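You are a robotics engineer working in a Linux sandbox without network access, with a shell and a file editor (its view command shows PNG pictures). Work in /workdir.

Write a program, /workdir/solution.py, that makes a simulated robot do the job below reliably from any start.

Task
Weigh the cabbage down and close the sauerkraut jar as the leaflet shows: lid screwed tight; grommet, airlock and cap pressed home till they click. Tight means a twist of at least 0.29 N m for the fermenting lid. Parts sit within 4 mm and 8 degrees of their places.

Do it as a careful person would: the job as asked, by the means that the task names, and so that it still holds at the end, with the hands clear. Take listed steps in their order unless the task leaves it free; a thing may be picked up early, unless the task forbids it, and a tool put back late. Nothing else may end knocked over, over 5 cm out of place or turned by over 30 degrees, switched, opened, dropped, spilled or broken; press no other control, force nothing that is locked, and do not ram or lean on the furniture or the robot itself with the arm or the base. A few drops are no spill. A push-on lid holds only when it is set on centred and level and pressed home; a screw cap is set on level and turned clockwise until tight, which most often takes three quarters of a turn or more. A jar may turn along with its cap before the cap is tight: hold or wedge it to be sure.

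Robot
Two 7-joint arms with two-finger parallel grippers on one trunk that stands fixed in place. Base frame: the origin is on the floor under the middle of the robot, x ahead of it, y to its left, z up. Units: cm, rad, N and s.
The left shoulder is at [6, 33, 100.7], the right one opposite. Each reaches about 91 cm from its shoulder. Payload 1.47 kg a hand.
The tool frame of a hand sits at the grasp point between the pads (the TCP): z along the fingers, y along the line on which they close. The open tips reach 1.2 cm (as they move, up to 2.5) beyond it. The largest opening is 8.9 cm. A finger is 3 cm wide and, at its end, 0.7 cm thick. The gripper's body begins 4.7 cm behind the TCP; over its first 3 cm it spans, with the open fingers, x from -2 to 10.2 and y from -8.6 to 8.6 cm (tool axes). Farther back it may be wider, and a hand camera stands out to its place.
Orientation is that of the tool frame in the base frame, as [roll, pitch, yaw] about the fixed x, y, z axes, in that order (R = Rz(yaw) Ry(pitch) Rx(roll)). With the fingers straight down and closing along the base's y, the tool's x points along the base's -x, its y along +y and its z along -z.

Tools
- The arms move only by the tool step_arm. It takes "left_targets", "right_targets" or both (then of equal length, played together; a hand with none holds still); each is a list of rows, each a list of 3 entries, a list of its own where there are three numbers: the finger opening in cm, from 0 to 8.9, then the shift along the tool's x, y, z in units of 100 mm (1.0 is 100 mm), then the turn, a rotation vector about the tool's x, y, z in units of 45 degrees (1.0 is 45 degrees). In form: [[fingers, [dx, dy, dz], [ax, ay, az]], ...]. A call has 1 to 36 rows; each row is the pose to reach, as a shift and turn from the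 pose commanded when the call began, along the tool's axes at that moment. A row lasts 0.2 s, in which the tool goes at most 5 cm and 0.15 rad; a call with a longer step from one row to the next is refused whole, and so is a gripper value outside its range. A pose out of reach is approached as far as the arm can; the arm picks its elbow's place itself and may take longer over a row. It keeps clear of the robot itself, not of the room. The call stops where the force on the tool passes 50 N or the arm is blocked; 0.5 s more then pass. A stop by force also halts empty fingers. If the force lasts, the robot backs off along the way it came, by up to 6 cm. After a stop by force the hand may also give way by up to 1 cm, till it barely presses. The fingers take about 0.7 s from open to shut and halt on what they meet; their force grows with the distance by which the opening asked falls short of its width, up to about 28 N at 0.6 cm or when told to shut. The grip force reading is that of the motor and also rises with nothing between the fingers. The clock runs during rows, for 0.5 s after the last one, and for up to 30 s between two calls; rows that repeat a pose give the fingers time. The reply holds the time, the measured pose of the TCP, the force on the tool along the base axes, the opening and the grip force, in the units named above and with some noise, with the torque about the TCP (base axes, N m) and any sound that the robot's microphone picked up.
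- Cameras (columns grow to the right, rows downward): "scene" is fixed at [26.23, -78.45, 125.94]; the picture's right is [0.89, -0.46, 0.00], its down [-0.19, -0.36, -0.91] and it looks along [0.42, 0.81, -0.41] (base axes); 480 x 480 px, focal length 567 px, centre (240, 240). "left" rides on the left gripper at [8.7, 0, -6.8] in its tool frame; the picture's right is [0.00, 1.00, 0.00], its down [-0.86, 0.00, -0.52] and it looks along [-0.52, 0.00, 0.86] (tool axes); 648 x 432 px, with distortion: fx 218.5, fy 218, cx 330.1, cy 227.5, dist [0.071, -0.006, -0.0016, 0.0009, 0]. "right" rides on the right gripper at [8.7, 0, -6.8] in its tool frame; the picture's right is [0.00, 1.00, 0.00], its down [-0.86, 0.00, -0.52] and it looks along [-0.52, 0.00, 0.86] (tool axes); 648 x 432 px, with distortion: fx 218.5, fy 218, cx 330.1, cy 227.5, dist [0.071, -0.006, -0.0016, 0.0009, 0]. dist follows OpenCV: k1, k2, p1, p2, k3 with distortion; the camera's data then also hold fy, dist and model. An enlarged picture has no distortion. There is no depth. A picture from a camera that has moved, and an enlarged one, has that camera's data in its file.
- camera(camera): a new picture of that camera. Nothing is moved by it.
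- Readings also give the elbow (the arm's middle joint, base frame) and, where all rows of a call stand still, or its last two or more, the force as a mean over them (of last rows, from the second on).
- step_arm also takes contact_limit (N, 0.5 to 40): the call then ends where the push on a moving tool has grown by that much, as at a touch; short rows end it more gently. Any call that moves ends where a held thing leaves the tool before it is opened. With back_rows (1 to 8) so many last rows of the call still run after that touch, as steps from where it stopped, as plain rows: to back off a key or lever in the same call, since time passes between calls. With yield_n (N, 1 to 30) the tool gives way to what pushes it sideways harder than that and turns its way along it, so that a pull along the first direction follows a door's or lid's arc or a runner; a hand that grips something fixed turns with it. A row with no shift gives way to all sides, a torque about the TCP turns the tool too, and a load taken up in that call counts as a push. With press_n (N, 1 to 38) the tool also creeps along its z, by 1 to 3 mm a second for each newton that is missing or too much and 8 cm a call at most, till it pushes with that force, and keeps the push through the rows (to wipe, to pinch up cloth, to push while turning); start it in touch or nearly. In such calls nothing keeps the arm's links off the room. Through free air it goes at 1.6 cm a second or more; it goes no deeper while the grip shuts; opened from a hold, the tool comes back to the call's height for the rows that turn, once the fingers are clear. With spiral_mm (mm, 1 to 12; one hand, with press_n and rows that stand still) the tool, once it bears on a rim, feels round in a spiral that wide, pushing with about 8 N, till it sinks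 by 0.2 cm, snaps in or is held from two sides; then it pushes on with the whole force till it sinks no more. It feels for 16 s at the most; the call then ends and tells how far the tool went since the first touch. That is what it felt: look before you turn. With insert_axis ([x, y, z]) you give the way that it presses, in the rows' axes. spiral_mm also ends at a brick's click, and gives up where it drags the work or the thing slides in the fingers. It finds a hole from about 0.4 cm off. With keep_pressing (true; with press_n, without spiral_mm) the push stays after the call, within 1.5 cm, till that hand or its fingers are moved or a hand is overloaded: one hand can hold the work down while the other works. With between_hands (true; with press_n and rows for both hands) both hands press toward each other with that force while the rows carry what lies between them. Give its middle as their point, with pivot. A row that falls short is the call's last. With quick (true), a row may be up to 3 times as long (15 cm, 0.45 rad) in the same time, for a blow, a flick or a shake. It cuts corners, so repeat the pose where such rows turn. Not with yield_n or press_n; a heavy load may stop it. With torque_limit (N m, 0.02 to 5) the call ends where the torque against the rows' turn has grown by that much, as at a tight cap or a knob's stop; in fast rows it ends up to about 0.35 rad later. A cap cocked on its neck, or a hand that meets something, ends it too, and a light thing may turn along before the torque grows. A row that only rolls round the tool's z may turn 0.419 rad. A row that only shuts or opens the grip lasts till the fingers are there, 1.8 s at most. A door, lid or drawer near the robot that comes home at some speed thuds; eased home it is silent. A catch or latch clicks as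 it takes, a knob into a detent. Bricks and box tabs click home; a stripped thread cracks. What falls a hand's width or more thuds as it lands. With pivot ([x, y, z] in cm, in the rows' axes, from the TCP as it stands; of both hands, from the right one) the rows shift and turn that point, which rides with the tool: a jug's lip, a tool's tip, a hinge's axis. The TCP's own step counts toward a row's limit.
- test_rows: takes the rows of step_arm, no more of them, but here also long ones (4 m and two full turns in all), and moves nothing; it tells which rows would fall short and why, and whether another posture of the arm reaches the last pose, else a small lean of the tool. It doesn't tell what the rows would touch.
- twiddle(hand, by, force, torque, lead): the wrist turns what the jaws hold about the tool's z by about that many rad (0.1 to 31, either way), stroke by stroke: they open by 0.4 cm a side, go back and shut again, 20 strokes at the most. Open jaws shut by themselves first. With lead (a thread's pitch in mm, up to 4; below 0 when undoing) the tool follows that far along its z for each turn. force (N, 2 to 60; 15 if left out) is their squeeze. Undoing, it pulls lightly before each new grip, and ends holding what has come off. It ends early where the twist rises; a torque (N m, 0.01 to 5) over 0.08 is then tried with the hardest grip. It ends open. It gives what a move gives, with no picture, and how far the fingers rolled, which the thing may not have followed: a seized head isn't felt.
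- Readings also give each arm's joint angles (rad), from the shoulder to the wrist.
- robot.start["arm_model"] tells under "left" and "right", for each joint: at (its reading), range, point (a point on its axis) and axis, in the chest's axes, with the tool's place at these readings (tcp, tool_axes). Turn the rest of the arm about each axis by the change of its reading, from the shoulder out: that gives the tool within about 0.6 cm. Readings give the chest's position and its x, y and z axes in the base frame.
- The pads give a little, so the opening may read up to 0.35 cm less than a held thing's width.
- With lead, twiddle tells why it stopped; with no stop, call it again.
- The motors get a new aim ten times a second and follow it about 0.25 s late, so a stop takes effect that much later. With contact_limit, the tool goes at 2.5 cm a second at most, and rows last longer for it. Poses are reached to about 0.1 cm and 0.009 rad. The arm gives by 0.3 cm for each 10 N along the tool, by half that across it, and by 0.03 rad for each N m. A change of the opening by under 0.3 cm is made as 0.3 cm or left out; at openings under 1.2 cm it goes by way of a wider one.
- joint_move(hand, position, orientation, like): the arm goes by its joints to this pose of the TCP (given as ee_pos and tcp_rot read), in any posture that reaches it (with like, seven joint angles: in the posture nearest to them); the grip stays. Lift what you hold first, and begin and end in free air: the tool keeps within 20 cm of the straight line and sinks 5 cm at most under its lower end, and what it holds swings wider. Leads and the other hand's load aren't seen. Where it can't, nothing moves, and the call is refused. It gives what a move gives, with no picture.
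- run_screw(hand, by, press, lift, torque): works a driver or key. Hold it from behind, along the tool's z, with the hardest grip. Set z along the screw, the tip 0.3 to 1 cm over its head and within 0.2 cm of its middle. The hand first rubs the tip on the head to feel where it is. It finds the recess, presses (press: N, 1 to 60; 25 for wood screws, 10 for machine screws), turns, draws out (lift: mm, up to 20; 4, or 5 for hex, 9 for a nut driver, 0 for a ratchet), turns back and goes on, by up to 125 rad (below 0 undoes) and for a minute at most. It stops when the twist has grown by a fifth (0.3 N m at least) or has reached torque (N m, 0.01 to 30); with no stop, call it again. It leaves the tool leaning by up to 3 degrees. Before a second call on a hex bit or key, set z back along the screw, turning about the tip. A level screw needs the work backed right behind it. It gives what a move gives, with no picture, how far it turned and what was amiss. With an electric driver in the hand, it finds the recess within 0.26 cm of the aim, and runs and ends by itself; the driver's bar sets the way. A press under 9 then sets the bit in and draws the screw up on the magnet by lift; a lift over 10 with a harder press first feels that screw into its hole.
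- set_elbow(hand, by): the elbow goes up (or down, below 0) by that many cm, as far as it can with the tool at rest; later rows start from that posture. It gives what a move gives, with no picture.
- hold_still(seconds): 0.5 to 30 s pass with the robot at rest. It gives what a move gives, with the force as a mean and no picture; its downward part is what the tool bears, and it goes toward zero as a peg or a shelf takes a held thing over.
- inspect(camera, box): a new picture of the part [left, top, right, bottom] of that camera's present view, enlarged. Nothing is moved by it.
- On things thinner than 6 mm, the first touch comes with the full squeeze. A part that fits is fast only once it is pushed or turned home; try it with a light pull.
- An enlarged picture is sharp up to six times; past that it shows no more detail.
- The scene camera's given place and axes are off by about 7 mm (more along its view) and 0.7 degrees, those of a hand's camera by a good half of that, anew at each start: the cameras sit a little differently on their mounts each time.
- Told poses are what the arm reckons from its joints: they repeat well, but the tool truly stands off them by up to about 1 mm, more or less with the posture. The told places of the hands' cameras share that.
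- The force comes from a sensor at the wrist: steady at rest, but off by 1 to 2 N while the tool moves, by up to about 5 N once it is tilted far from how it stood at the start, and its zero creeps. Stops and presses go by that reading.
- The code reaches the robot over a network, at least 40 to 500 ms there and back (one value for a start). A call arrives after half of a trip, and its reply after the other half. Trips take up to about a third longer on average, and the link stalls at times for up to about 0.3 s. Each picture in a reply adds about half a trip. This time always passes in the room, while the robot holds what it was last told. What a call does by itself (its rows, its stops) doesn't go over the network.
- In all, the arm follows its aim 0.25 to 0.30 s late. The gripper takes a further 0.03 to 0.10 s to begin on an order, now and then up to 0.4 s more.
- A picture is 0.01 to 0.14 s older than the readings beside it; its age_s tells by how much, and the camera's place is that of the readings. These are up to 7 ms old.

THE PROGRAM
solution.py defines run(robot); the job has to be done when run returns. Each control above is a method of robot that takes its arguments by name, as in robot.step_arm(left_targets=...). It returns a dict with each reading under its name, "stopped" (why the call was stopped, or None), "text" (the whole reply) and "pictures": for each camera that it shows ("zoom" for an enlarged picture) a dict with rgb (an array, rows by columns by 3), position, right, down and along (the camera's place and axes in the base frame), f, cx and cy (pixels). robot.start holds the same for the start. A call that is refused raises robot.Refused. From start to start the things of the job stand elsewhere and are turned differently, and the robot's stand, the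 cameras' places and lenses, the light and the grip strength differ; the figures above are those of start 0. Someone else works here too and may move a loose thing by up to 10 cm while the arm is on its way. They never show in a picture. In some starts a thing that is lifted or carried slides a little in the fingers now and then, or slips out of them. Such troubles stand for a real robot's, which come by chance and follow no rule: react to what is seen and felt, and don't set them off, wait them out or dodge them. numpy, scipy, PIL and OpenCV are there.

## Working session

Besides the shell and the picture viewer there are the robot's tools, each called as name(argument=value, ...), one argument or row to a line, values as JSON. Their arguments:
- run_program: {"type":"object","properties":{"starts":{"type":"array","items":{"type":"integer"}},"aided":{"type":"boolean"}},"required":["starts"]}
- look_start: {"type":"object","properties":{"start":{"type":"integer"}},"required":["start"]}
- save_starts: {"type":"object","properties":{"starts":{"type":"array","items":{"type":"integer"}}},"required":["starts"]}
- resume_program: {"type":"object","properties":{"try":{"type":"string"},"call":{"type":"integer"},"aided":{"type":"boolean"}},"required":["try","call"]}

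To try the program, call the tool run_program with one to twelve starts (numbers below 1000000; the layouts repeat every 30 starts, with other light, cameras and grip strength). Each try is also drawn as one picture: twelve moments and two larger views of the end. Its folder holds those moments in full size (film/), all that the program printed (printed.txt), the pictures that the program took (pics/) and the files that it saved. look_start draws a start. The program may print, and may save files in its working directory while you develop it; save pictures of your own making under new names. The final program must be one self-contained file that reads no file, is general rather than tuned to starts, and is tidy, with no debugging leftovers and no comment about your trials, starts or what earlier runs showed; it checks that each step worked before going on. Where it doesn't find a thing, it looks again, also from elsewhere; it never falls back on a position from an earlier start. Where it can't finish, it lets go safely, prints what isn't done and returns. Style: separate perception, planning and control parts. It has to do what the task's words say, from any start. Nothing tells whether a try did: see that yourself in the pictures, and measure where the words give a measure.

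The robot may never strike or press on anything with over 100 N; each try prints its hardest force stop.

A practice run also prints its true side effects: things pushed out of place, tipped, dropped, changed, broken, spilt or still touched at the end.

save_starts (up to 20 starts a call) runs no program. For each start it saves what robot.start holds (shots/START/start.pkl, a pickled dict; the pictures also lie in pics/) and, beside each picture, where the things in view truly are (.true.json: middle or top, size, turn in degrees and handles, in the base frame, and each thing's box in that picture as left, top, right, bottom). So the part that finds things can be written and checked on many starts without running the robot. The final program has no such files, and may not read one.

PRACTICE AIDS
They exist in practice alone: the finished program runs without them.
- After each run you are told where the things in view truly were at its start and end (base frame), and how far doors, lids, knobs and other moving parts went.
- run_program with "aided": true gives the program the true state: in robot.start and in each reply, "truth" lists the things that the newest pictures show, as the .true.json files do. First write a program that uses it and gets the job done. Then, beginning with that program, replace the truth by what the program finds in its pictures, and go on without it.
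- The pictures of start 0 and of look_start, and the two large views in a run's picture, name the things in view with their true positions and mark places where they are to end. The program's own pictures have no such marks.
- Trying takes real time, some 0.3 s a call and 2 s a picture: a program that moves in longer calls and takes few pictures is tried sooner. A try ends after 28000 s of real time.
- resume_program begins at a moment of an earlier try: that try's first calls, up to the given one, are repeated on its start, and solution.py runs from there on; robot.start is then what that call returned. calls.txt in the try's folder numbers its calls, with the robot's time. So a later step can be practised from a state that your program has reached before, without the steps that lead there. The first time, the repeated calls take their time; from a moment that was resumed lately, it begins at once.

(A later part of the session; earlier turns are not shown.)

```bash
cd /workdir; ls; wc -l src/*.py tmp/dev.py; cat src/a_base.py src/b_parts.py
```

```text
__pycache__
pics
runs
shots
solution.py
src
start0
tmp
   81 src/a_base.py
  184 src/b_parts.py
  273 src/c_percep.py
  167 src/d_plan.py
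  177 src/e_control.py
  465 src/f_job.py
   65 tmp/dev.py
 1412 total
"""Weigh the cabbage down and close the sauerkraut jar with its fermenting lid and airlock.

The parts go on in the leaflet's order: press disc, two half weights, sealing ring, lid,
grommet, airlock cup, float bell, dust cap. Only their shapes and colours are known beforehand;
all places come from the hand cameras and from touch. Units: cm, rad, N, N m.
"""
from dataclasses import dataclass, field
from functools import lru_cache

import cv2
import numpy as np
from scipy.ndimage import gaussian_filter1d
from scipy.optimize import least_squares
from scipy.spatial.transform import Rotation

# ======================================================================================
# Geometry
# ======================================================================================

UP = np.array([0.0, 0.0, 1.0])
DEG = np.pi / 180


def turn(vector):
    return Rotation.from_rotvec(vector).as_matrix()


def turn_of(matrix):
    return Rotation.from_matrix(matrix).as_rotvec()


def direction(angle):
    return np.array([np.cos(angle), np.sin(angle), 0.0])


def bearing(vector):
    return np.arctan2(vector[1], vector[0])


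def wrap(angle):
    return (angle + np.pi) % (2 * np.pi) - np.pi


def apart(a, b):
    """Level distance between places."""
    return np.linalg.norm((np.asarray(a) - b)[..., :2], axis=-1)


@dataclass
class Pose:
    place: np.ndarray
    axes: np.ndarray = field(default_factory=lambda: np.eye(3))

    def __matmul__(self, other):
        return Pose(self.carry(other.place), self.axes @ other.axes)

    def carry(self, points):
        return np.asarray(points) @ self.axes.T + self.place

    def inverse(self):
        return Pose(-self.place @ self.axes, self.axes.T)

    def shifted(self, step):
        return Pose(self.place + step, self.axes)

    def turned(self, vector, about):
        matrix = turn(vector)
        return Pose(about + matrix @ (self.place - about), matrix @ self.axes)

    @property
    def yaw(self):
        return bearing(self.axes[:, 0])

    @property
    def tilt(self):
        return np.arccos(np.clip(self.axes[2, 2], -1, 1))


def upright(place, yaw=0.0):
    return Pose(np.array(place, float), turn(UP * yaw))


# ======================================================================================
# The things of the job. A thing's frame has its origin in the middle of its foot.
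# ======================================================================================

# A tint weighs the logarithms of red, green and blue; a clear edge is a step of about 1 in it.
RED = np.array([2.0, -2.0, 0.0])
GREEN = np.array([-2.0, 4.0, -2.0])
BLUE = np.array([-2.0, 0.0, 2.0])
ORANGE = np.array([1.2, 0.4, -1.6])
TAN = np.array([4.0, 0.0, -3.0])
PURPLE = np.array([1.2, -2.4, 1.2])
BRIGHT = np.array([0.8, 1.7, 0.0])
DARK = np.array([-1.0, -1.0, 0.0])


@dataclass
class Wall:
    """An upright wall: its ground plan with outward normals, its heights, and the tint behind it."""
    points: np.ndarray
    normals: np.ndarray
    low: float
    high: float
    tint: np.ndarray


def arc(radius, count, start=0.0, end=2 * np.pi, centre=0.0):
    angles = start + (end - start) * (np.arange(count) + 0.5) / count
    normals = np.stack([np.cos(angles), np.sin(angles), 0 * angles], 1)
    return radius * normals + [centre, 0.0, 0.0], normals


def round_wall(radius, low, high, tint, count=72):
    return Wall(*arc(radius, count), low, high, tint)


def bore_wall(radius, low, high, tint, count=32):
    points, normals = arc(radius, count)
    return Wall(points, -normals, low, high, tint)


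def flat_wall(half_length, distance, angle, low, high, tint, count=24):
    along = np.linspace(-half_length, half_length, count)[:, None] * direction(angle + np.pi / 2)
    return Wall(along + distance * direction(angle), np.tile(direction(angle), (count, 1)), low, high, tint)


@dataclass
class Grip:
    width: float          # between the fingers once they hold
    opening: float        # on the way there
    order: float          # the opening to ask for
    height: float         # of the fingers' lowest corner over the foot
    aside: float = 0.0    # of the grip from the axis


@dataclass(eq=False)
class Thing:
    name: str
    radius: float
    height: float
    walls: list           # the outline that is looked for
    colour: tuple         # against the board's, as logarithms: green, red over green, blue over green
    spots: np.ndarray     # points that show this colour
    lumps: list           # the room it takes, as tubes: x, y, inner radius, outer radius, top
    grip: Grip = None
    round: bool = True


def spots_round(radius, height):
    return arc(radius, 6)[0] + UP * height


JAR_LUMPS = [(0, 0, 3.83, 4.6, 12.6), (0, 0, 4.6, 5.7, 11.0), (0, 0, 4.6, 6.5, 2.6)]
CABBAGE = Thing(
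    "cabbage", 6.0, 8.6, [round_wall(4.4, 1.5, 8.6, PURPLE)],
    (-0.4, 0.45, 0.3), spots_round(2.5, 7.5), JAR_LUMPS)
JAR = Thing(
    "jar", 3.9, 12.6, [round_wall(3.83, 12.6, 12.6, PURPLE, 96)],
    CABBAGE.colour, CABBAGE.spots, JAR_LUMPS)
DISC = Thing(
    "press disc", 3.7, 3.5, [round_wall(3.7, 0.0, 0.25, BRIGHT, 96)],
    (0.55, 0.03, -0.03), spots_round(2.2, 0.25), [(0, 0, 0, 3.7, 0.25), (0, 0, 0, 0.53, 3.5)],
    Grip(1.05, 3.5, 0.3, 2.2))
WEIGHT = Thing(
    "half weight", 3.7, 3.0,
    [Wall(*arc(3.6, 48, -1.33, 1.33, -1.9), 0.1, 1.4, TAN), flat_wall(3.2, 1.2, np.pi, 0.1, 1.4, TAN, 36)],
    (0.35, 0.19, -0.26), np.array([(x, y * side, 1.5) for x, y in ((-0.7, 2.7), (-0.6, 1.6), (0.7, 1.4)) for side in (1, -1)]),
    [(0.2, 0, 0, 1.6, 1.5), (-0.2, 2.1, 0, 1.5, 1.5), (-0.2, -2.1, 0, 1.5, 1.5), (0, 0, 0, 0.68, 3.0)],
    Grip(1.35, 3.5, 0.6, 2.15), round=False)
RING = Thing(
    "sealing ring", 4.25, 0.9, [round_wall(4.25, 0.65, 0.9, RED), bore_wall(3.4, 0.0, 0.9, RED, 48)],
    (-0.05, 0.65, -0.2), spots_round(3.85, 0.9), [(0, 0, 3.4, 4.25, 0.9)],
    Grip(0.85, 2.5, 0.2, 0.15, 3.8))
LID = Thing(
    "lid", 4.7, 3.2, [round_wall(4.7, 0.0, 1.7, GREEN), bore_wall(0.75, 3.2, 3.2, BRIGHT)],
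    (0.1, -0.4, -0.31), spots_round(3.3, 1.7), [(0, 0, 0, 4.7, 1.7), (0, 0, 0, 2.1, 3.2)],
    Grip(4.05, 5.6, 3.3, 1.95))
GROMMET = Thing(
    "grommet", 1.15, 1.9, [round_wall(1.15, 0.8, 1.9, DARK, 48)],
    (-0.6, 0.05, -0.04), spots_round(0.75, 1.9), [(0, 0, 0, 1.15, 1.9)],
    Grip(1.9, 3.4, 1.4, 1.05))
CUP = Thing(
    "airlock cup", 1.7, 7.3, [round_wall(1.72, 2.0, 7.3, ORANGE)],
    (-0.15, 0.47, -0.8), spots_round(0.8, 4.5), [(0, 0, 0, 1.72, 7.3)],
    Grip(3.4, 5.2, 2.7, 5.0))
BELL = Thing(
    "float bell", 1.2, 3.0, [round_wall(1.18, 2.95, 2.95, BRIGHT, 48)],
    (0.55, 0.03, -0.03), spots_round(0.6, 3.0), [(0, 0, 0, 1.2, 3.0)],
    Grip(2.4, 4.2, 1.7, 2.1))
CAP = Thing(
    "dust cap", 2.05, 1.2, [round_wall(2.05, 0.0, 1.1, BLUE)],
    (-0.03, -0.42, 0.47), spots_round(1.2, 1.2), [(0, 0, 0, 2.05, 1.2)],
    Grip(4.1, 5.8, 3.4, 0.25))

LABEL_DISTANCE, LABEL_HALF_WIDTH, LABEL_HEIGHTS = 4.6, 2.2, (3.3, 4.3, 5.3)
IN_RACK = {GROMMET: 1.5, CUP: 0.3}    # height of the foot over the board while it stands in the rack
RACK_LUMP = (0, 0, 0, 3.0, 2.3)

# How the parts sit on one another: heights of a foot over the foot of the thing named second.
DISC_ON_JAR, RING_ON_JAR, LID_ON_JAR, TIGHT_LID_ON_JAR = 8.6, 11.9, 11.9, 11.4
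WEIGHT_ON_DISC, GROMMET_ON_LID, CUP_ON_GROMMET, BELL_ON_CUP, CAP_ON_CUP = 0.25, 2.4, -0.1, 3.1, 6.5
PEG_FROM_AXIS = 1.95
THREAD_PITCH = 0.37


@dataclass(eq=False)
class Item:
    """One part of the job and where it was last seen."""
    thing: Thing
    pose: Pose = None
    fitted: bool = False


# ======================================================================================
# The hand's shape, in the tool frame
# ======================================================================================

LEAN = 31 * DEG       # at this lean of the fingers the hand camera looks straight down
WIDE_OPEN = 8.9


def tool_axes(heading, lean=LEAN):
    """Fingers down and leaning out along the heading, the camera on the outer side."""
    return turn(UP * heading) @ turn([0, -lean, 0]) @ np.diag([1.0, -1.0, -1.0])


def heading_of(pose):
    return bearing(np.cross(UP, pose.axes[:, 1]))


def tip_length(opening):
    return np.sqrt(4.95 ** 2 - (opening / 2 - 1) ** 2) - 2.35


def finger_boxes(opening):
    """Pad, backing bar, joint and link of both fingers, as two opposite corners each."""
    one = np.array([[(-1.5, 0.0, -4.2), (1.5, 0.68, 0.0)], [(-0.75, 0.68, -4.5), (0.75, 1.3, -0.8)],
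                    [(-1.4, 0.55, -5.1), (1.4, 1.7, -3.9)], [(-0.7, 1.5, -7.5), (0.7, 2.5, -4.5)],
                    [(-0.7, 2.5, -7.5), (0.7, 3.5, -5.4)], [(-0.7, 3.5, -7.5), (0.7, 5.0, -6.2)]])
    one += [0, opening / 2, tip_length(opening)]
    return np.concatenate([one, one * [1, -1, 1]])


BODY_BOXES = np.array([[(-2.3, -5.2, -10), (2.3, 5.2, -4.7)], [(-3.8, -5.2, -24), (3.8, 5.2, -10)],
                       [(-5.8, -1.7, -12.4), (-3.3, 1.7, -8.4)], [(2, -2, -9.7), (11.1, 2, -6.5)]])


def box_edges(boxes, spacing):
    points = []
    for corners in boxes:
        for axis in range(3):
            spans = [corners[:, k] for k in range(3)]
            spans[axis] = np.linspace(*spans[axis], int(np.ptp(spans[axis]) / spacing) + 2)
            points.append(np.stack(np.meshgrid(*spans), -1).reshape(-1, 3))
    return np.unique(np.concatenate(points), axis=0)


@lru_cache(maxsize=None)
def hand_points(opening):
    fingers = finger_boxes(opening)
    tips = [0, 1, 6, 7]
    return np.concatenate([box_edges(fingers[tips], 0.5), box_edges(np.delete(fingers, tips, 0), 1.5),
                           box_edges(BODY_BOXES, 2.5)])
```

```bash
cd /workdir; cat src/c_percep.py
```

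```text
# ======================================================================================
# Perception
# ======================================================================================

def camera_pose(picture):
    return Pose(np.array(picture["position"], float),
                np.array([picture["right"], picture["down"], picture["along"]], float).T)


class View:
    """A picture with its camera's pose and lens."""

    def __init__(self, picture, camera, hides=None):
        self.camera = camera
        self.hides = hides or (lambda points: np.zeros(points.shape[:-1], bool))
        self.focal = np.array([picture["f"], picture.get("fy", picture["f"])])
        self.centre = np.array([picture["cx"], picture["cy"]])
        self.distortion = picture.get("dist")
        self.rgb = np.asarray(picture["rgb"], np.float32) + 12
        self.logs = np.log(cv2.GaussianBlur(self.rgb, (0, 0), 0.8))
        self.neutral = None

    def project(self, points):
        local = (np.asarray(points) - self.camera.place) @ self.camera.axes
        flat = np.clip(local[..., :2] / np.maximum(local[..., 2:], 0.1), -2, 2)
        if self.distortion is not None:
            k1, k2, p1, p2, k3 = self.distortion
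            x, y = flat[..., 0], flat[..., 1]
            r2 = x * x + y * y
            gain = 1 + r2 * (k1 + r2 * (k2 + r2 * k3))
            flat = np.stack([x * gain + 2 * p1 * x * y + p2 * (r2 + 2 * x * x),
                             y * gain + p1 * (r2 + 2 * y * y) + 2 * p2 * x * y], -1)
        return flat * self.focal + self.centre

    def shows(self, pixels):
        return np.all((pixels > 2) & (pixels < np.array(self.rgb.shape[1::-1]) - 3), axis=-1)

    @staticmethod
    def sample(image, pixels):
        """The image at pixels of shape (rows, columns, 2)."""
        maps = np.asarray(pixels - 0.5, np.float32)
        return np.concatenate([cv2.remap(image, maps[k:k + 30000], None, cv2.INTER_LINEAR,
                                         borderMode=cv2.BORDER_REPLICATE) for k in range(0, len(maps), 30000)])

    def tint_map(self, tint):
        return self.logs @ tint.astype(np.float32)

    def sees(self, points):
        return self.shows(self.project(points)) & ~self.hides(points)

    def balance(self, points):
        """Take the commonest colour at these points as the board's."""
        points = points[self.sees(points)]
        if len(points) > 20:
            self.neutral = np.median(self.sample(self.logs, self.project(points)[:, None])[:, 0], axis=0)

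    def likeness(self, colour, points):
        """How well the picture has that colour (up to 1) at points of shape (rows, columns, 3)."""
        if self.neutral is None:
            return np.ones(points.shape[:-1])
        red, green, blue = np.moveaxis(self.sample(self.logs, self.project(points)) - self.neutral, -1, 0)
        spread = 0.11 + 0.35 * np.hypot(*colour[1:])
        hue = (red - green - colour[1]) ** 2 + (blue - green - colour[2]) ** 2
        return np.exp(-0.5 * (hue / spread ** 2 + ((green - colour[0]) / 0.45) ** 2))


def silhouette(wall, places, axes, eye):
    """Where a wall meets what lies behind it: its foot on the side facing the eye, else its top."""
    normals = wall.normals @ axes.T
    points = places[:, None] + wall.points @ axes.T
    facing = np.sum((eye - points) * normals, -1) > 0
    return points + np.where(facing, wall.low, wall.high)[..., None] * axes[:, 2], normals


def outline_scores(view, thing, places, axes, gap):
    """For each place, how much of the thing's outline shows the right step in tint (up to 1)."""
    total, count = 0.0, 0
    for wall in thing.walls:
        skip = max(1, len(wall.points) // 24)
        sparse = Wall(wall.points[::skip], wall.normals[::skip], wall.low, wall.high, wall.tint)
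        points, normals = silhouette(sparse, places, axes, view.camera.place)
        tints = view.tint_map(wall.tint)
        inner, outer = view.project(points - gap * normals), view.project(points + gap * normals)
        steps = np.clip(view.sample(tints, inner) - view.sample(tints, outer), -0.5, 1) * view.shows(outer)
        total = total + steps.sum(1) * skip
        count += len(wall.points)
    return total / count


def grid(centre, half_sizes, steps):
    spans = [c + np.arange(-int(h / s), int(h / s) + 1) * s
             for c, h, s in zip(centre, half_sizes, np.broadcast_to(steps, 3))]
    return np.stack(np.meshgrid(*spans, indexing="ij"), -1).reshape(-1, 3)


def search(view, thing, places, attitudes, gap, keep=1):
    """The best matches among the places and attitudes, well apart, as (score, pose)."""
    found = []
    for axes in attitudes:
        alike = view.likeness(thing.colour, places[:, None] + thing.spots @ axes.T).mean(1)
        likely = places[alike > 0.45]
        if len(likely):
            scores = outline_scores(view, thing, likely, axes, gap) * np.minimum(1, alike[alike > 0.45] / 0.8)
            found += [(scores[k], Pose(likely[k], axes)) for k in np.argsort(-scores)[:40 * keep]]
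    best = []
    for score, pose in sorted(found, key=lambda match: -match[0]):
        if len(best) < keep and all(apart(pose.place, other.place) > thing.radius for _, other in best):
            best.append((score, pose))
    return best


def find_edges(view, wall, pose, reach):
    """Edges near a wall's outline: (outline points, their pull per cm moved, offsets in cm, found)."""
    points, normals = silhouette(wall, pose.place[None], pose.axes, view.camera.place)
    points = points[0]
    pixels = view.project(points)
    slopes = np.stack([view.project(points + 0.01 * axis) - pixels for axis in np.eye(3)], -1) / 0.01
    tangents = np.einsum("nij,nj->ni", slopes, np.cross(pose.axes[:, 2], normals))
    across = np.stack([tangents[:, 1], -tangents[:, 0]], 1) / np.linalg.norm(tangents, axis=1, keepdims=True)
    across *= np.sign(np.einsum("ni,nij,nj->n", across, slopes, normals))[:, None]
    pulls = np.einsum("ni,nij->nj", across, slopes)
    scale = np.linalg.norm(pulls, axis=1)
    usable = view.shows(pixels) & ~view.hides(points)

    span = max(2.0, reach * np.median(scale))
    offsets = np.arange(-int(span) - 6, int(span) + 7.0)
    profiles = view.sample(view.rgb, pixels[:, None] + offsets[:, None] * across[:, None])
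    steps = -4 * gaussian_filter1d(profiles, 1.3, axis=1, order=1) / gaussian_filter1d(profiles, 5, axis=1)
    steps = steps @ wall.tint
    peaks = (steps >= np.roll(steps, 1, 1)) & (steps > np.roll(steps, -1, 1)) & (np.abs(offsets) <= span)
    at = np.argmax(np.where(peaks, steps, 0) * np.exp(-0.5 * (offsets / span) ** 2), 1).clip(1, len(offsets) - 2)
    before, peak, after = (steps[np.arange(len(at)), at + k] for k in (-1, 0, 1))
    fine = offsets[at] + 0.5 * (before - after) / np.minimum(before - 2 * peak + after, -1e-6)
    found = (peak > 0.2) & (np.abs(fine) <= span + 1)
    return points[usable], (pulls / scale[:, None])[usable], (fine / scale)[usable], found[usable]


def refine(view, thing, guess, loose_z=0.2, loose_tilt=0.0, reach=0.4):
    """Fit the thing's outline to the picture's edges. Gives the pose and the share of outline seen."""
    pixel = np.linalg.norm(guess.place - view.camera.place) / view.focal[0]
    noise = max(0.015, 0.7 * pixel)
    loose = np.array([2.0, 2.0, loose_z, loose_tilt, loose_tilt, 0.0 if thing.round else 0.5]) + 1e-5
    middle = np.array([0, 0, thing.height / 2])
    change, pose, support = np.zeros(6), guess, 0.0
    for window in np.maximum(reach * np.array([1, 1, 0.5, 0.5, 0.25, 0.25]), 4 * noise):
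        points, pulls, offsets, found = (np.concatenate(column) for column in zip(
            *(find_edges(view, wall, pose, window) for wall in thing.walls)))
        if found.sum() < 10:
            return guess, 0.0
        jacobian = np.hstack([pulls, np.cross(points - pose.carry(middle), pulls)])[found]
        step = np.zeros(6)
        for tolerance in np.geomspace(window, max(2 * noise, window / 5), 6):
            weights = 1 / (1 + ((offsets[found] - jacobian @ step) / tolerance) ** 2) ** 2 / (4 * noise) ** 2
            step = np.linalg.solve(jacobian.T * weights @ jacobian + np.diag(loose ** -2.0),
                                   jacobian.T @ (weights * offsets[found]) - change / loose ** 2)
        change += step
        pose = guess.turned(change[3:], guess.carry(middle)).shifted(change[:3])
        support = np.sum(np.abs(offsets[found] - jacobian @ step) < 2.5 * noise) / len(found)
    return pose, support


def locate(view, thing, guess, doubt, loose_z=0.2, loose_tilt=0.0):
    """The thing's pose within `doubt` cm of the guess, and the share of its outline seen."""
    step = max(0.1, doubt / 10)
    yaws = [0.0] if thing.round else np.arange(-20, 21, 4) * DEG
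    matches = search(view, thing, grid(guess.place, (doubt, doubt, 0), step),
                     [turn(UP * yaw) @ guess.axes for yaw in yaws], 1.5 * step)
    if not matches:
        return guess, 0.0
    return refine(view, thing, matches[0][1], loose_z, loose_tilt, 2.5 * step)


def discover(view, thing, places, taken=()):
    """The thing's pose if it stands upright at one of the places and not on a taken one."""
    yaws = [0.0] if thing.round else np.arange(0, 360, 15) * DEG
    places = places[view.shows(view.project(places))]
    if not len(places):
        return None
    best, best_score = None, 0.5
    for score, guess in search(view, thing, places, [turn(UP * yaw) for yaw in yaws], 0.45, keep=4):
        pose, support = refine(view, thing, guess, 0.3, reach=0.6)
        if score * support > best_score and all(apart(pose.place, other) > 1.5 for other in taken):
            best, best_score = pose, score * support
    return best


def label_bearing(view, jar):
    """The way that the jar's label faces, if the view shows it."""
    angles = np.arange(0, 360) * DEG
    across = LABEL_HALF_WIDTH + np.array([-1.6, -0.6, -0.2, 0.2, 0.6])
    local = np.array([(LABEL_DISTANCE, side * y, z) for y in across for side in (1, -1) for z in LABEL_HEIGHTS])
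    points = np.stack([upright(jar, angle).carry(local) for angle in angles])
    pale = -view.sample(view.tint_map(PURPLE - BRIGHT / 2), view.project(points)).reshape(len(angles), len(across), -1)
    scores = np.clip(pale[:, :3].mean(1) - pale[:, 3:].mean(1), -1, 2).mean(1)
    sight = view.camera.place - points.mean(1)
    facing = np.einsum("ni,ni->n", np.stack([direction(a) for a in angles]), sight) > 0.25 * np.linalg.norm(sight, axis=1)
    scores *= facing & view.sees(points).all(1)
    return angles[np.argmax(scores)] if scores.max() > 0.45 else None


def board_area(view, near):
    """Points, 1 cm apart, of the board on which the thing at `near` stands."""
    view.balance(np.concatenate([arc(radius, 48)[0] + near for radius in (5.3, 6.0)]))
    points = grid(near, (60, 60, 0), 1.0).reshape(121, 121, 3)
    plain = (view.likeness((0, 0, 0), points) > 0.55) & view.sees(points)
    plain = cv2.morphologyEx(plain.astype(np.uint8), cv2.MORPH_OPEN, np.ones((3, 3), np.uint8))
    _, patches = cv2.connectedComponents(plain)
    touching = patches[(apart(points, near) < 9) & (plain > 0)]
    if not len(touching):
        return points[apart(points, near) < 9]
    hull = cv2.convexHull(cv2.findNonZero((patches == np.bincount(touching).argmax()).astype(np.uint8)))
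    return points[cv2.fillConvexPoly(np.zeros_like(plain), hull, 1) > 0]


def solve_mount(sightings):
    """The camera's true pose in its told frame, from (told camera pose, seen place) of one fixed point."""
    local = [camera.inverse().carry(place) for camera, place in sightings]

    def misses(guess):
        mount = Pose(guess[:3], turn(guess[3:6]))
        places = [(camera @ mount).carry(point) - guess[6:] for (camera, _), point in zip(sightings, local)]
        return np.concatenate([np.ravel(places) / 0.05, guess[:3] / 0.6, guess[3:6] / 0.008])

    best = least_squares(misses, np.concatenate([np.zeros(6), sightings[0][1]])).x
    return Pose(best[:3], turn(best[3:6])), best[6:], 0.05 * np.abs(misses(best)[:-6]).max()


class Eye:
    """The camera on one hand."""

    def __init__(self, link, arm):
        self.link, self.arm = link, arm
        self.lens = link.start["pictures"][arm.side]
        self.told = arm.pose.inverse() @ camera_pose(self.lens)
        self.error = Pose(np.zeros(3))
        self.calibrated = False

    def tool_for(self, target, distance, heading, lean=LEAN):
        """The tool's pose that has the camera look straight at the target."""
        axes = tool_axes(heading, lean)
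        mount = self.told @ self.error
        return Pose(target - axes @ mount.carry([0, 0, distance]), axes)

    def wide(self):
        return self._view(self.link.call("camera", camera=self.arm.side)["pictures"][self.arm.side])

    def close_up(self, *balls):
        """An enlarged view that holds the balls, each given as (middle, radius)."""
        whole = View(self.lens, self.arm.pose @ self.told @ self.error)
        corners = np.concatenate([middle + radius * np.concatenate([whole.camera.axes.T[:2], -whole.camera.axes.T[:2]])
                                  for middle, radius in balls])
        pixels = whole.project(corners)
        size = np.array(whole.rgb.shape[1::-1], float)
        half = size / 2 * np.clip(np.max(np.ptp(pixels, axis=0) / size), 1 / 6, 1)
        middle = np.clip((pixels.min(0) + pixels.max(0)) / 2, half, size - half)
        box = [int(round(v)) for v in (*(middle - half), *(middle + half))]
        return self._view(self.link.call("inspect", camera=self.arm.side, box=box)["pictures"]["zoom"])

    def _view(self, picture):
        camera = camera_pose(picture) @ self.error
        to_tool = self.arm.pose.inverse()
        boxes = np.sort(finger_boxes(self.arm.width), axis=1) + [[-0.08], [0.08]]
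        origin = to_tool.carry(camera.place)

        def hides(points):
            rays = (to_tool.carry(points) - origin)[..., None, None, :] + 1e-9
            crossings = np.sort((boxes - origin) / rays, axis=-2)
            enter, leave = crossings[..., 0, :].max(-1), crossings[..., 1, :].min(-1)
            return np.any((enter < leave) & (enter < 1) & (leave > 0), axis=-1)

        return View(picture, camera, hides)
```

```bash
cd /workdir; cat src/d_plan.py src/e_control.py
```

```text
# ======================================================================================
# Planning
# ======================================================================================

class Reach:
    """How far an arm gets, from the lengths of its links."""

    def __init__(self, start, side):
        model = start["arm_model"][side]
        chest = Pose(np.array(start["chest position"], float), np.array(start["chest axes"], float).T)
        shoulder, elbow, wrist = np.array(model["point"], float)[[0, 3, 4]]
        behind = np.array(model["tool_axes"]) @ (wrist - model["tcp"])
        self.shoulder = chest.carry(shoulder)
        self.length = np.linalg.norm(elbow - shoulder) + np.linalg.norm(wrist - elbow)
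        self.wrist_aside, self.wrist_along = np.hypot(*behind[:2]), behind[2]

    def spare(self, pose):
        """The length of arm that is left over with the tool at this pose."""
        x, y, z = pose.inverse().carry(self.shoulder)
        return self.length - np.hypot(np.hypot(x, y) - self.wrist_aside, z - self.wrist_along)

    def outward(self, place):
        return bearing(place - self.shoulder)


def tubes_of(thing, pose):
    if pose.tilt > 25 * DEG:
        middle = pose.carry(UP * thing.height / 2)
        extent = np.hypot(thing.radius, thing.height / 2)
        return [(*middle[:2], 0, extent, middle[2] + extent)]
    return [(*pose.carry([x, y, 0])[:2], inner, outer, pose.place[2] + top) for x, y, inner, outer, top in thing.lumps]


def beside(points, tubes):
    """Level distances of the points from the tubes' walls."""
    distance = apart(points[:, None, :2], tubes[:, :2])
    return np.maximum(distance - tubes[:, 3], np.where(tubes[:, 2] > 0, tubes[:, 2] - distance, -np.inf))


def room(tool, opening, tubes):
    """The least distance between the hand and the tubes."""
    points = tool.carry(hand_points(opening))
    return np.maximum(beside(points, tubes), points[:, 2:] - tubes[:, 4]).min()


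def grip_pose(grip, place, heading, lean, side):
    axes = tool_axes(heading, lean)
    corner = place + UP * grip.height - 0.1 * direction(heading) + side * grip.aside * axes[:, 1]
    return Pose(corner - axes @ [-1.5 * min(1, lean / LEAN), 0, tip_length(grip.width)], axes)


HEADING_STEP = 10 * DEG
HEADINGS = np.arange(-17, 18) * HEADING_STEP
LEAST_SPARE = 0.9


def merit(reach, tool, opening, tubes, least_room):
    """How good a pose of the hand is; minus infinity where it cannot be taken."""
    spare = min(reach.spare(tool), reach.spare(tool.shifted(3 * UP)))
    twist = abs(wrap(heading_of(tool) - reach.outward(tool.place)))
    if spare < LEAST_SPARE or twist > 130 * DEG:
        return -np.inf
    free = room(tool, opening, tubes)
    if free < least_room:
        return -np.inf
    return 2 * min(free, 0.4) + min(free, 1.5) + 0.25 * min(spare, 4) - 0.3 * twist


@dataclass
class Transfer:
    """Take a part with the tool at `grasp` and put it at `goal` with the hand at `heading`."""
    merit: float
    grasp: Pose
    opening: float
    goal: Pose
    heading: float


def plan_transfer(reach, thing, pose, goal, tubes, leans, banned=(), shunned=()):
    """The best way to take the thing from its pose and put it at the goal, or None."""
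    grip, best = thing.grip, None
    release = grip.width + 0.4
    turned = 0.0 if thing.round else wrap(goal.yaw - pose.yaw)
    for rank, lean in enumerate(leans):
        for side in (1, -1) if grip.aside else (1,):
            puts = np.array([merit(reach, grip_pose(grip, goal.place + 0.4 * UP, h, lean, side), release, tubes, -0.45)
                             for h in HEADINGS])
            if not np.isfinite(puts.max()):
                continue
            for opening in (grip.opening, grip.width + 0.9):
                for k in [np.argmax(puts)] if thing.round else np.flatnonzero(np.isfinite(puts)):
                    for heading in HEADINGS if thing.round else [wrap(HEADINGS[k] - turned)]:
                        grasp = grip_pose(grip, pose.place, heading, lean, side)
                        total = merit(reach, grasp, opening, tubes, 0.05) + puts[k] - 0.8 * rank
                        total -= 1.5 * (opening < grip.opening)
                        total -= sum(2 * np.exp(-(wrap(heading - other) / 0.4) ** 2) for other in shunned)
                        if np.isfinite(total) and (best is None or total > best.merit):
                            best = Transfer(total, grasp, opening, goal, HEADINGS[k])
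    return best


def free_spots(board, thing, tubes):
    """Places on the board with room for the thing and the fingers, roomiest first and well apart."""
    outline = cv2.convexHull(board[:, :2].astype(np.float32))
    inside = np.array([cv2.pointPolygonTest(outline, (float(x), float(y)), True) for x, y, _ in board])
    free = np.minimum(beside(board, tubes * [1, 1, 0, 1, 1]).min(1) - 1.0, inside) - thing.radius
    spots = []
    for k in np.argsort(-free):
        if free[k] > 0.2 and all(apart(board[k], other) > 5 for other in spots):
            spots.append(board[k])
    return spots


def plan_relay(reach, final_reach, thing, pose, goal, tubes, spots):
    """A transfer to a free spot from which the thing can then go to its goal, or gets nearer to that."""
    grip, best = thing.grip, None
    side = 1
    puts = np.array([merit(final_reach, grip_pose(grip, goal.place + 0.4 * UP, h, LEAN, side), grip.width + 0.4,
                           tubes, -0.45) for h in HEADINGS])

    def merits(arm_reach, place, lean):
        return np.array([merit(arm_reach, grip_pose(grip, place, h, lean, side), grip.opening, tubes, 0.2)
                         for h in HEADINGS])

    picks = {lean: merits(reach, pose.place, lean) for lean in (12 * DEG, 22 * DEG, LEAN, 45 * DEG)}
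    for spot in sorted(spots, key=lambda place: apart(place, reach.shoulder) + apart(place, final_reach.shoulder))[:8]:
        onward = merits(final_reach, spot, LEAN)[:, None] + puts
        if not np.isfinite(onward.max()):
            continue
        for lean, first in picks.items():
            if not np.isfinite(first.max()):
                continue
            totals = first[:, None] + merits(reach, spot, lean) - 0.02 * apart(spot, pose.place)
            turns = HEADINGS - HEADINGS[:, None]
            if thing.round:
                totals += onward.max()
            else:
                steps = np.arange(36) * HEADING_STEP
                left = np.abs(wrap(goal.yaw - pose.yaw - steps[:, None, None] - turns))
                later = (onward - 6 * np.maximum(0, left - HEADING_STEP / 2)).max(axis=(1, 2))
                totals += later[np.round(turns / HEADING_STEP).astype(int) % 36]
            take, put = np.unravel_index(np.argmax(totals), totals.shape)
            if np.isfinite(totals[take, put]) and (best is None or totals[take, put] > best.merit):
                best = Transfer(totals[take, put], grip_pose(grip, pose.place, HEADINGS[take], lean, side),
                                grip.opening, upright(spot, pose.yaw + turns[take, put]), HEADINGS[put])
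    return best


def plan_route(start, goal, points, tubes, floor):
    """Tool poses from start to goal that keep the points of hand and load over the tubes."""
    first, last = heading_of(start), heading_of(goal)
    leaning = turn(-UP * first) @ start.axes
    change = turn_of(turn(-UP * last) @ goal.axes @ leaning.T)
    count = int(max(apart(start.place, goal.place) / 2, abs(last - first) / 0.1, np.linalg.norm(change) / 0.1)) + 2
    poses = [Pose(start.place + s * (goal.place - start.place),
                  turn(UP * (first + s * (last - first))) @ turn(s * change) @ leaning) for s in np.linspace(0, 1, count)]
    heights = np.zeros(count)
    for k, pose in enumerate(poses):
        placed = pose.carry(points)
        under = np.where(beside(placed, tubes * [1, 1, 0, 1, 1]) < 2.0, tubes[:, 4], floor).max(1)
        heights[k] = max(min(start.place[2], goal.place[2]), pose.place[2] + np.max(under + 1.5 - placed[:, 2]))
    heights[0], heights[-1] = max(heights[0], start.place[2]), max(heights[-1], goal.place[2])
    order = np.arange(count)
    heights = np.max(heights - 2.0 * np.maximum(0, np.abs(order - order[:, None]) - 1), axis=1)
    return [Pose(np.array([*pose.place[:2], z]), pose.axes) for pose, z in zip(poses, heights)] + [goal]


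# ======================================================================================
# Control
# ======================================================================================

class Setback(Exception):
    """A step went wrong in a way that a new try may mend."""


class Slipped(Setback):
    """The part has left the fingers."""


class Stuck(Exception):
    """The job cannot be finished."""


class Link:
    """Passes calls to the robot and keeps the latest readings and the count of clicks heard."""

    def __init__(self, robot):
        self.robot, self.start, self.Refused = robot, robot.start, robot.Refused
        self.readings = dict(robot.start)
        self.clicks = 0

    def call(self, name, **arguments):
        reply = getattr(self.robot, name)(**arguments)
        self.readings.update(reply)
        for line in reply["text"].splitlines():
            if line.startswith("heard") and ("snap" in line or "click" in line):
                self.clicks += 1
        return reply


class Arm:
    def __init__(self, link, side):
        self.link, self.side = link, side
        self.reach = Reach(link.start, side)
        self.aim = self.pose             # the pose last commanded
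        self.order = WIDE_OPEN           # the opening last commanded
        self.load = None                 # the item in the fingers
        self.held = None                 # its pose in the tool frame

    def _reading(self, name):
        return np.array(self.link.readings[f"{self.side}_{name}"], float)

    @property
    def pose(self):
        return Pose(self._reading("ee_pos"), Rotation.from_euler("xyz", self._reading("tcp_rot")).as_matrix())

    @property
    def width(self):
        return float(np.clip(self._reading("grip_width"), 0, WIDE_OPEN))

    @property
    def force(self):
        """The mean force over the last call's still rows."""
        return self._reading("mean force")

    @property
    def twist(self):
        return self._reading("wrist_torque")[2]

    def pinches(self, grip):
        return (self._reading("gripper_force") > 2.0
                and max(self.order + 0.06, grip.width - 0.55) < self.width < grip.width + 0.45)

    def play(self, poses, **options):
        """Run through the poses, one a row. Tells whether the robot stopped the call."""
        back = self.aim.inverse()
        rows = [[float(self.order), (back.carry(pose.place) / 10).tolist(),
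                 (turn_of(back.axes @ pose.axes) / (45 * DEG)).tolist()] for pose in poses]
        reply = self.link.call("step_arm", **{f"{self.side}_targets": rows}, **options)
        self.aim = poses[-1]
        if reply["stopped"] or "commanded pose is now" in reply["text"] or "press_n" in options:
            self.aim = self.pose
        if self.load and ("left the tool" in reply["text"] or not self.pinches(self.load.thing.grip)):
            raise Slipped(f"the {self.load.thing.name} slipped out of the fingers")
        return bool(reply["stopped"])

    def move(self, *waypoints, step=3.0, swing=0.12, rest=0, **options):
        """Go through the waypoints in rows no longer than step and swing. Tells whether it was stopped."""
        poses, last = [], self.aim
        for pose in waypoints:
            shift, change = pose.place - last.place, turn_of(pose.axes @ last.axes.T)
            count = int(max(np.linalg.norm(shift) / step, np.linalg.norm(change) / swing)) + 1
            poses += [Pose(last.place + s * shift, turn(s * change) @ last.axes) for s in np.arange(1, count + 1) / count]
            last = pose
        poses += [last] * rest
        return any(self.play(batch, **options) for batch in np.array_split(poses, (len(poses) + 23) // 24))

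    def shift(self, step, **options):
        return self.move(self.aim.shifted(step), **options)

    def set_fingers(self, opening):
        self.order = opening
        self.move(self.aim, rest=2)

    def let_go(self, opening):
        self.load = self.held = None
        self.set_fingers(opening)

    def steer(self, point, goal, tolerance=0.03):
        """Correct the pose until a point of the tool frame reads at the goal."""
        for _ in range(4):
            miss = goal - self.pose.carry(point)
            if apart(miss, 0) < tolerance and abs(miss[2]) < 0.15:
                return
            self.shift(np.clip(miss, -0.6, 0.6), rest=1)

    def lower(self, depth, step=0.15, limit=3.0):
        """Go straight down until something is touched. Gives the depth that is left."""
        goal = self.pose.place[2] - depth
        for _ in range(3):
            free = self._reading("wrist_force")[2]
            if not self.shift(-UP * (self.pose.place[2] - goal), step=step, contact_limit=limit):
                break
            touched = self.pose.place[2]
            if touched - goal < 0.15:
                break
            self.shift(-0.2 * UP, rest=2)
            if touched - self.pose.place[2] < 0.1 or self.force[2] - free > 2.5:
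                self.move(self.pose, step=1)
                break
        return self.pose.place[2] - goal

    def ease_in(self, force):
        """Push down lightly, giving way sideways, so that a chamfer can guide the part."""
        down = (self.aim.axes.T @ -UP).tolist()
        for push in (force, 1):
            self.play([self.aim] * 8, press_n=push, insert_axis=down, yield_n=1.2)

    def press_home(self):
        """Push straight down, harder and harder, until there is a click. Tells whether there was."""
        self.move(self.aim, rest=2)
        clicks, level, unloaded = self.link.clicks, self.aim, self.force
        outward = direction(self.reach.outward(level.place))
        sideways = np.cross(UP, outward)

        def deeper(depth):
            """The arm gives like a spring; aim so that it bends the tool neither aside nor askew."""
            return Pose(self.aim.place - depth * (UP + 0.16 * outward), turn(0.0125 * depth * sideways) @ self.aim.axes)

        stiffness = 18.0
        for force in (9, 18, 27, 35, 44):
            push = self.force - unloaded
            aim = deeper(max(0.0, force - push[2]) / stiffness)
            aim = aim.shifted(0.02 * (push @ outward) * outward + 0.06 * (push @ sideways) * sideways)
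            brief = force > 27
            stopped = self.move(aim, aim, aim, self.aim, step=1, rest=2) if brief else self.move(aim, step=1, rest=2)
            if stopped or self.link.clicks > clicks:
                break
            stiffness = np.clip((self.force - unloaded)[2] / max(0.1, self.pose.place[2] - self.aim.place[2]), 7, 40)
        self.move(Pose(np.array([*level.place[:2], self.pose.place[2]]), level.axes), step=1, rest=1)
        return self.link.clicks > clicks

    def take_posture(self, pose):
        """Go to the pose with the elbow up and the wrist unflipped."""
        like = [float(self.reach.outward(pose.place)), 0.2, 0, 1.7, 0, 0.6, 0]
        for _ in range(2):
            try:
                self.link.call("joint_move", hand=self.side, position=pose.place.tolist(), like=like,
                               orientation=Rotation.from_matrix(pose.axes).as_euler("xyz").tolist())
                self.aim = self.pose
                return
            except self.link.Refused:
                self.move(Pose((self.aim.place + pose.place) / 2, self.aim.axes))
        self.move(pose)

    def park(self):
        """Draw the hand back beside its shoulder."""
        shoulder = self.reach.shoulder
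        height = max(self.aim.place[2], shoulder[2] + 6)
        outside = np.array([shoulder[0] + 32, shoulder[1] + 13 * np.sign(shoulder[1]), height])
        nearer = self.aim.place + 0.15 * (outside - self.aim.place)
        self.move(Pose(np.array([*nearer[:2], height]), self.aim.axes), Pose(outside, self.aim.axes), step=4)
```

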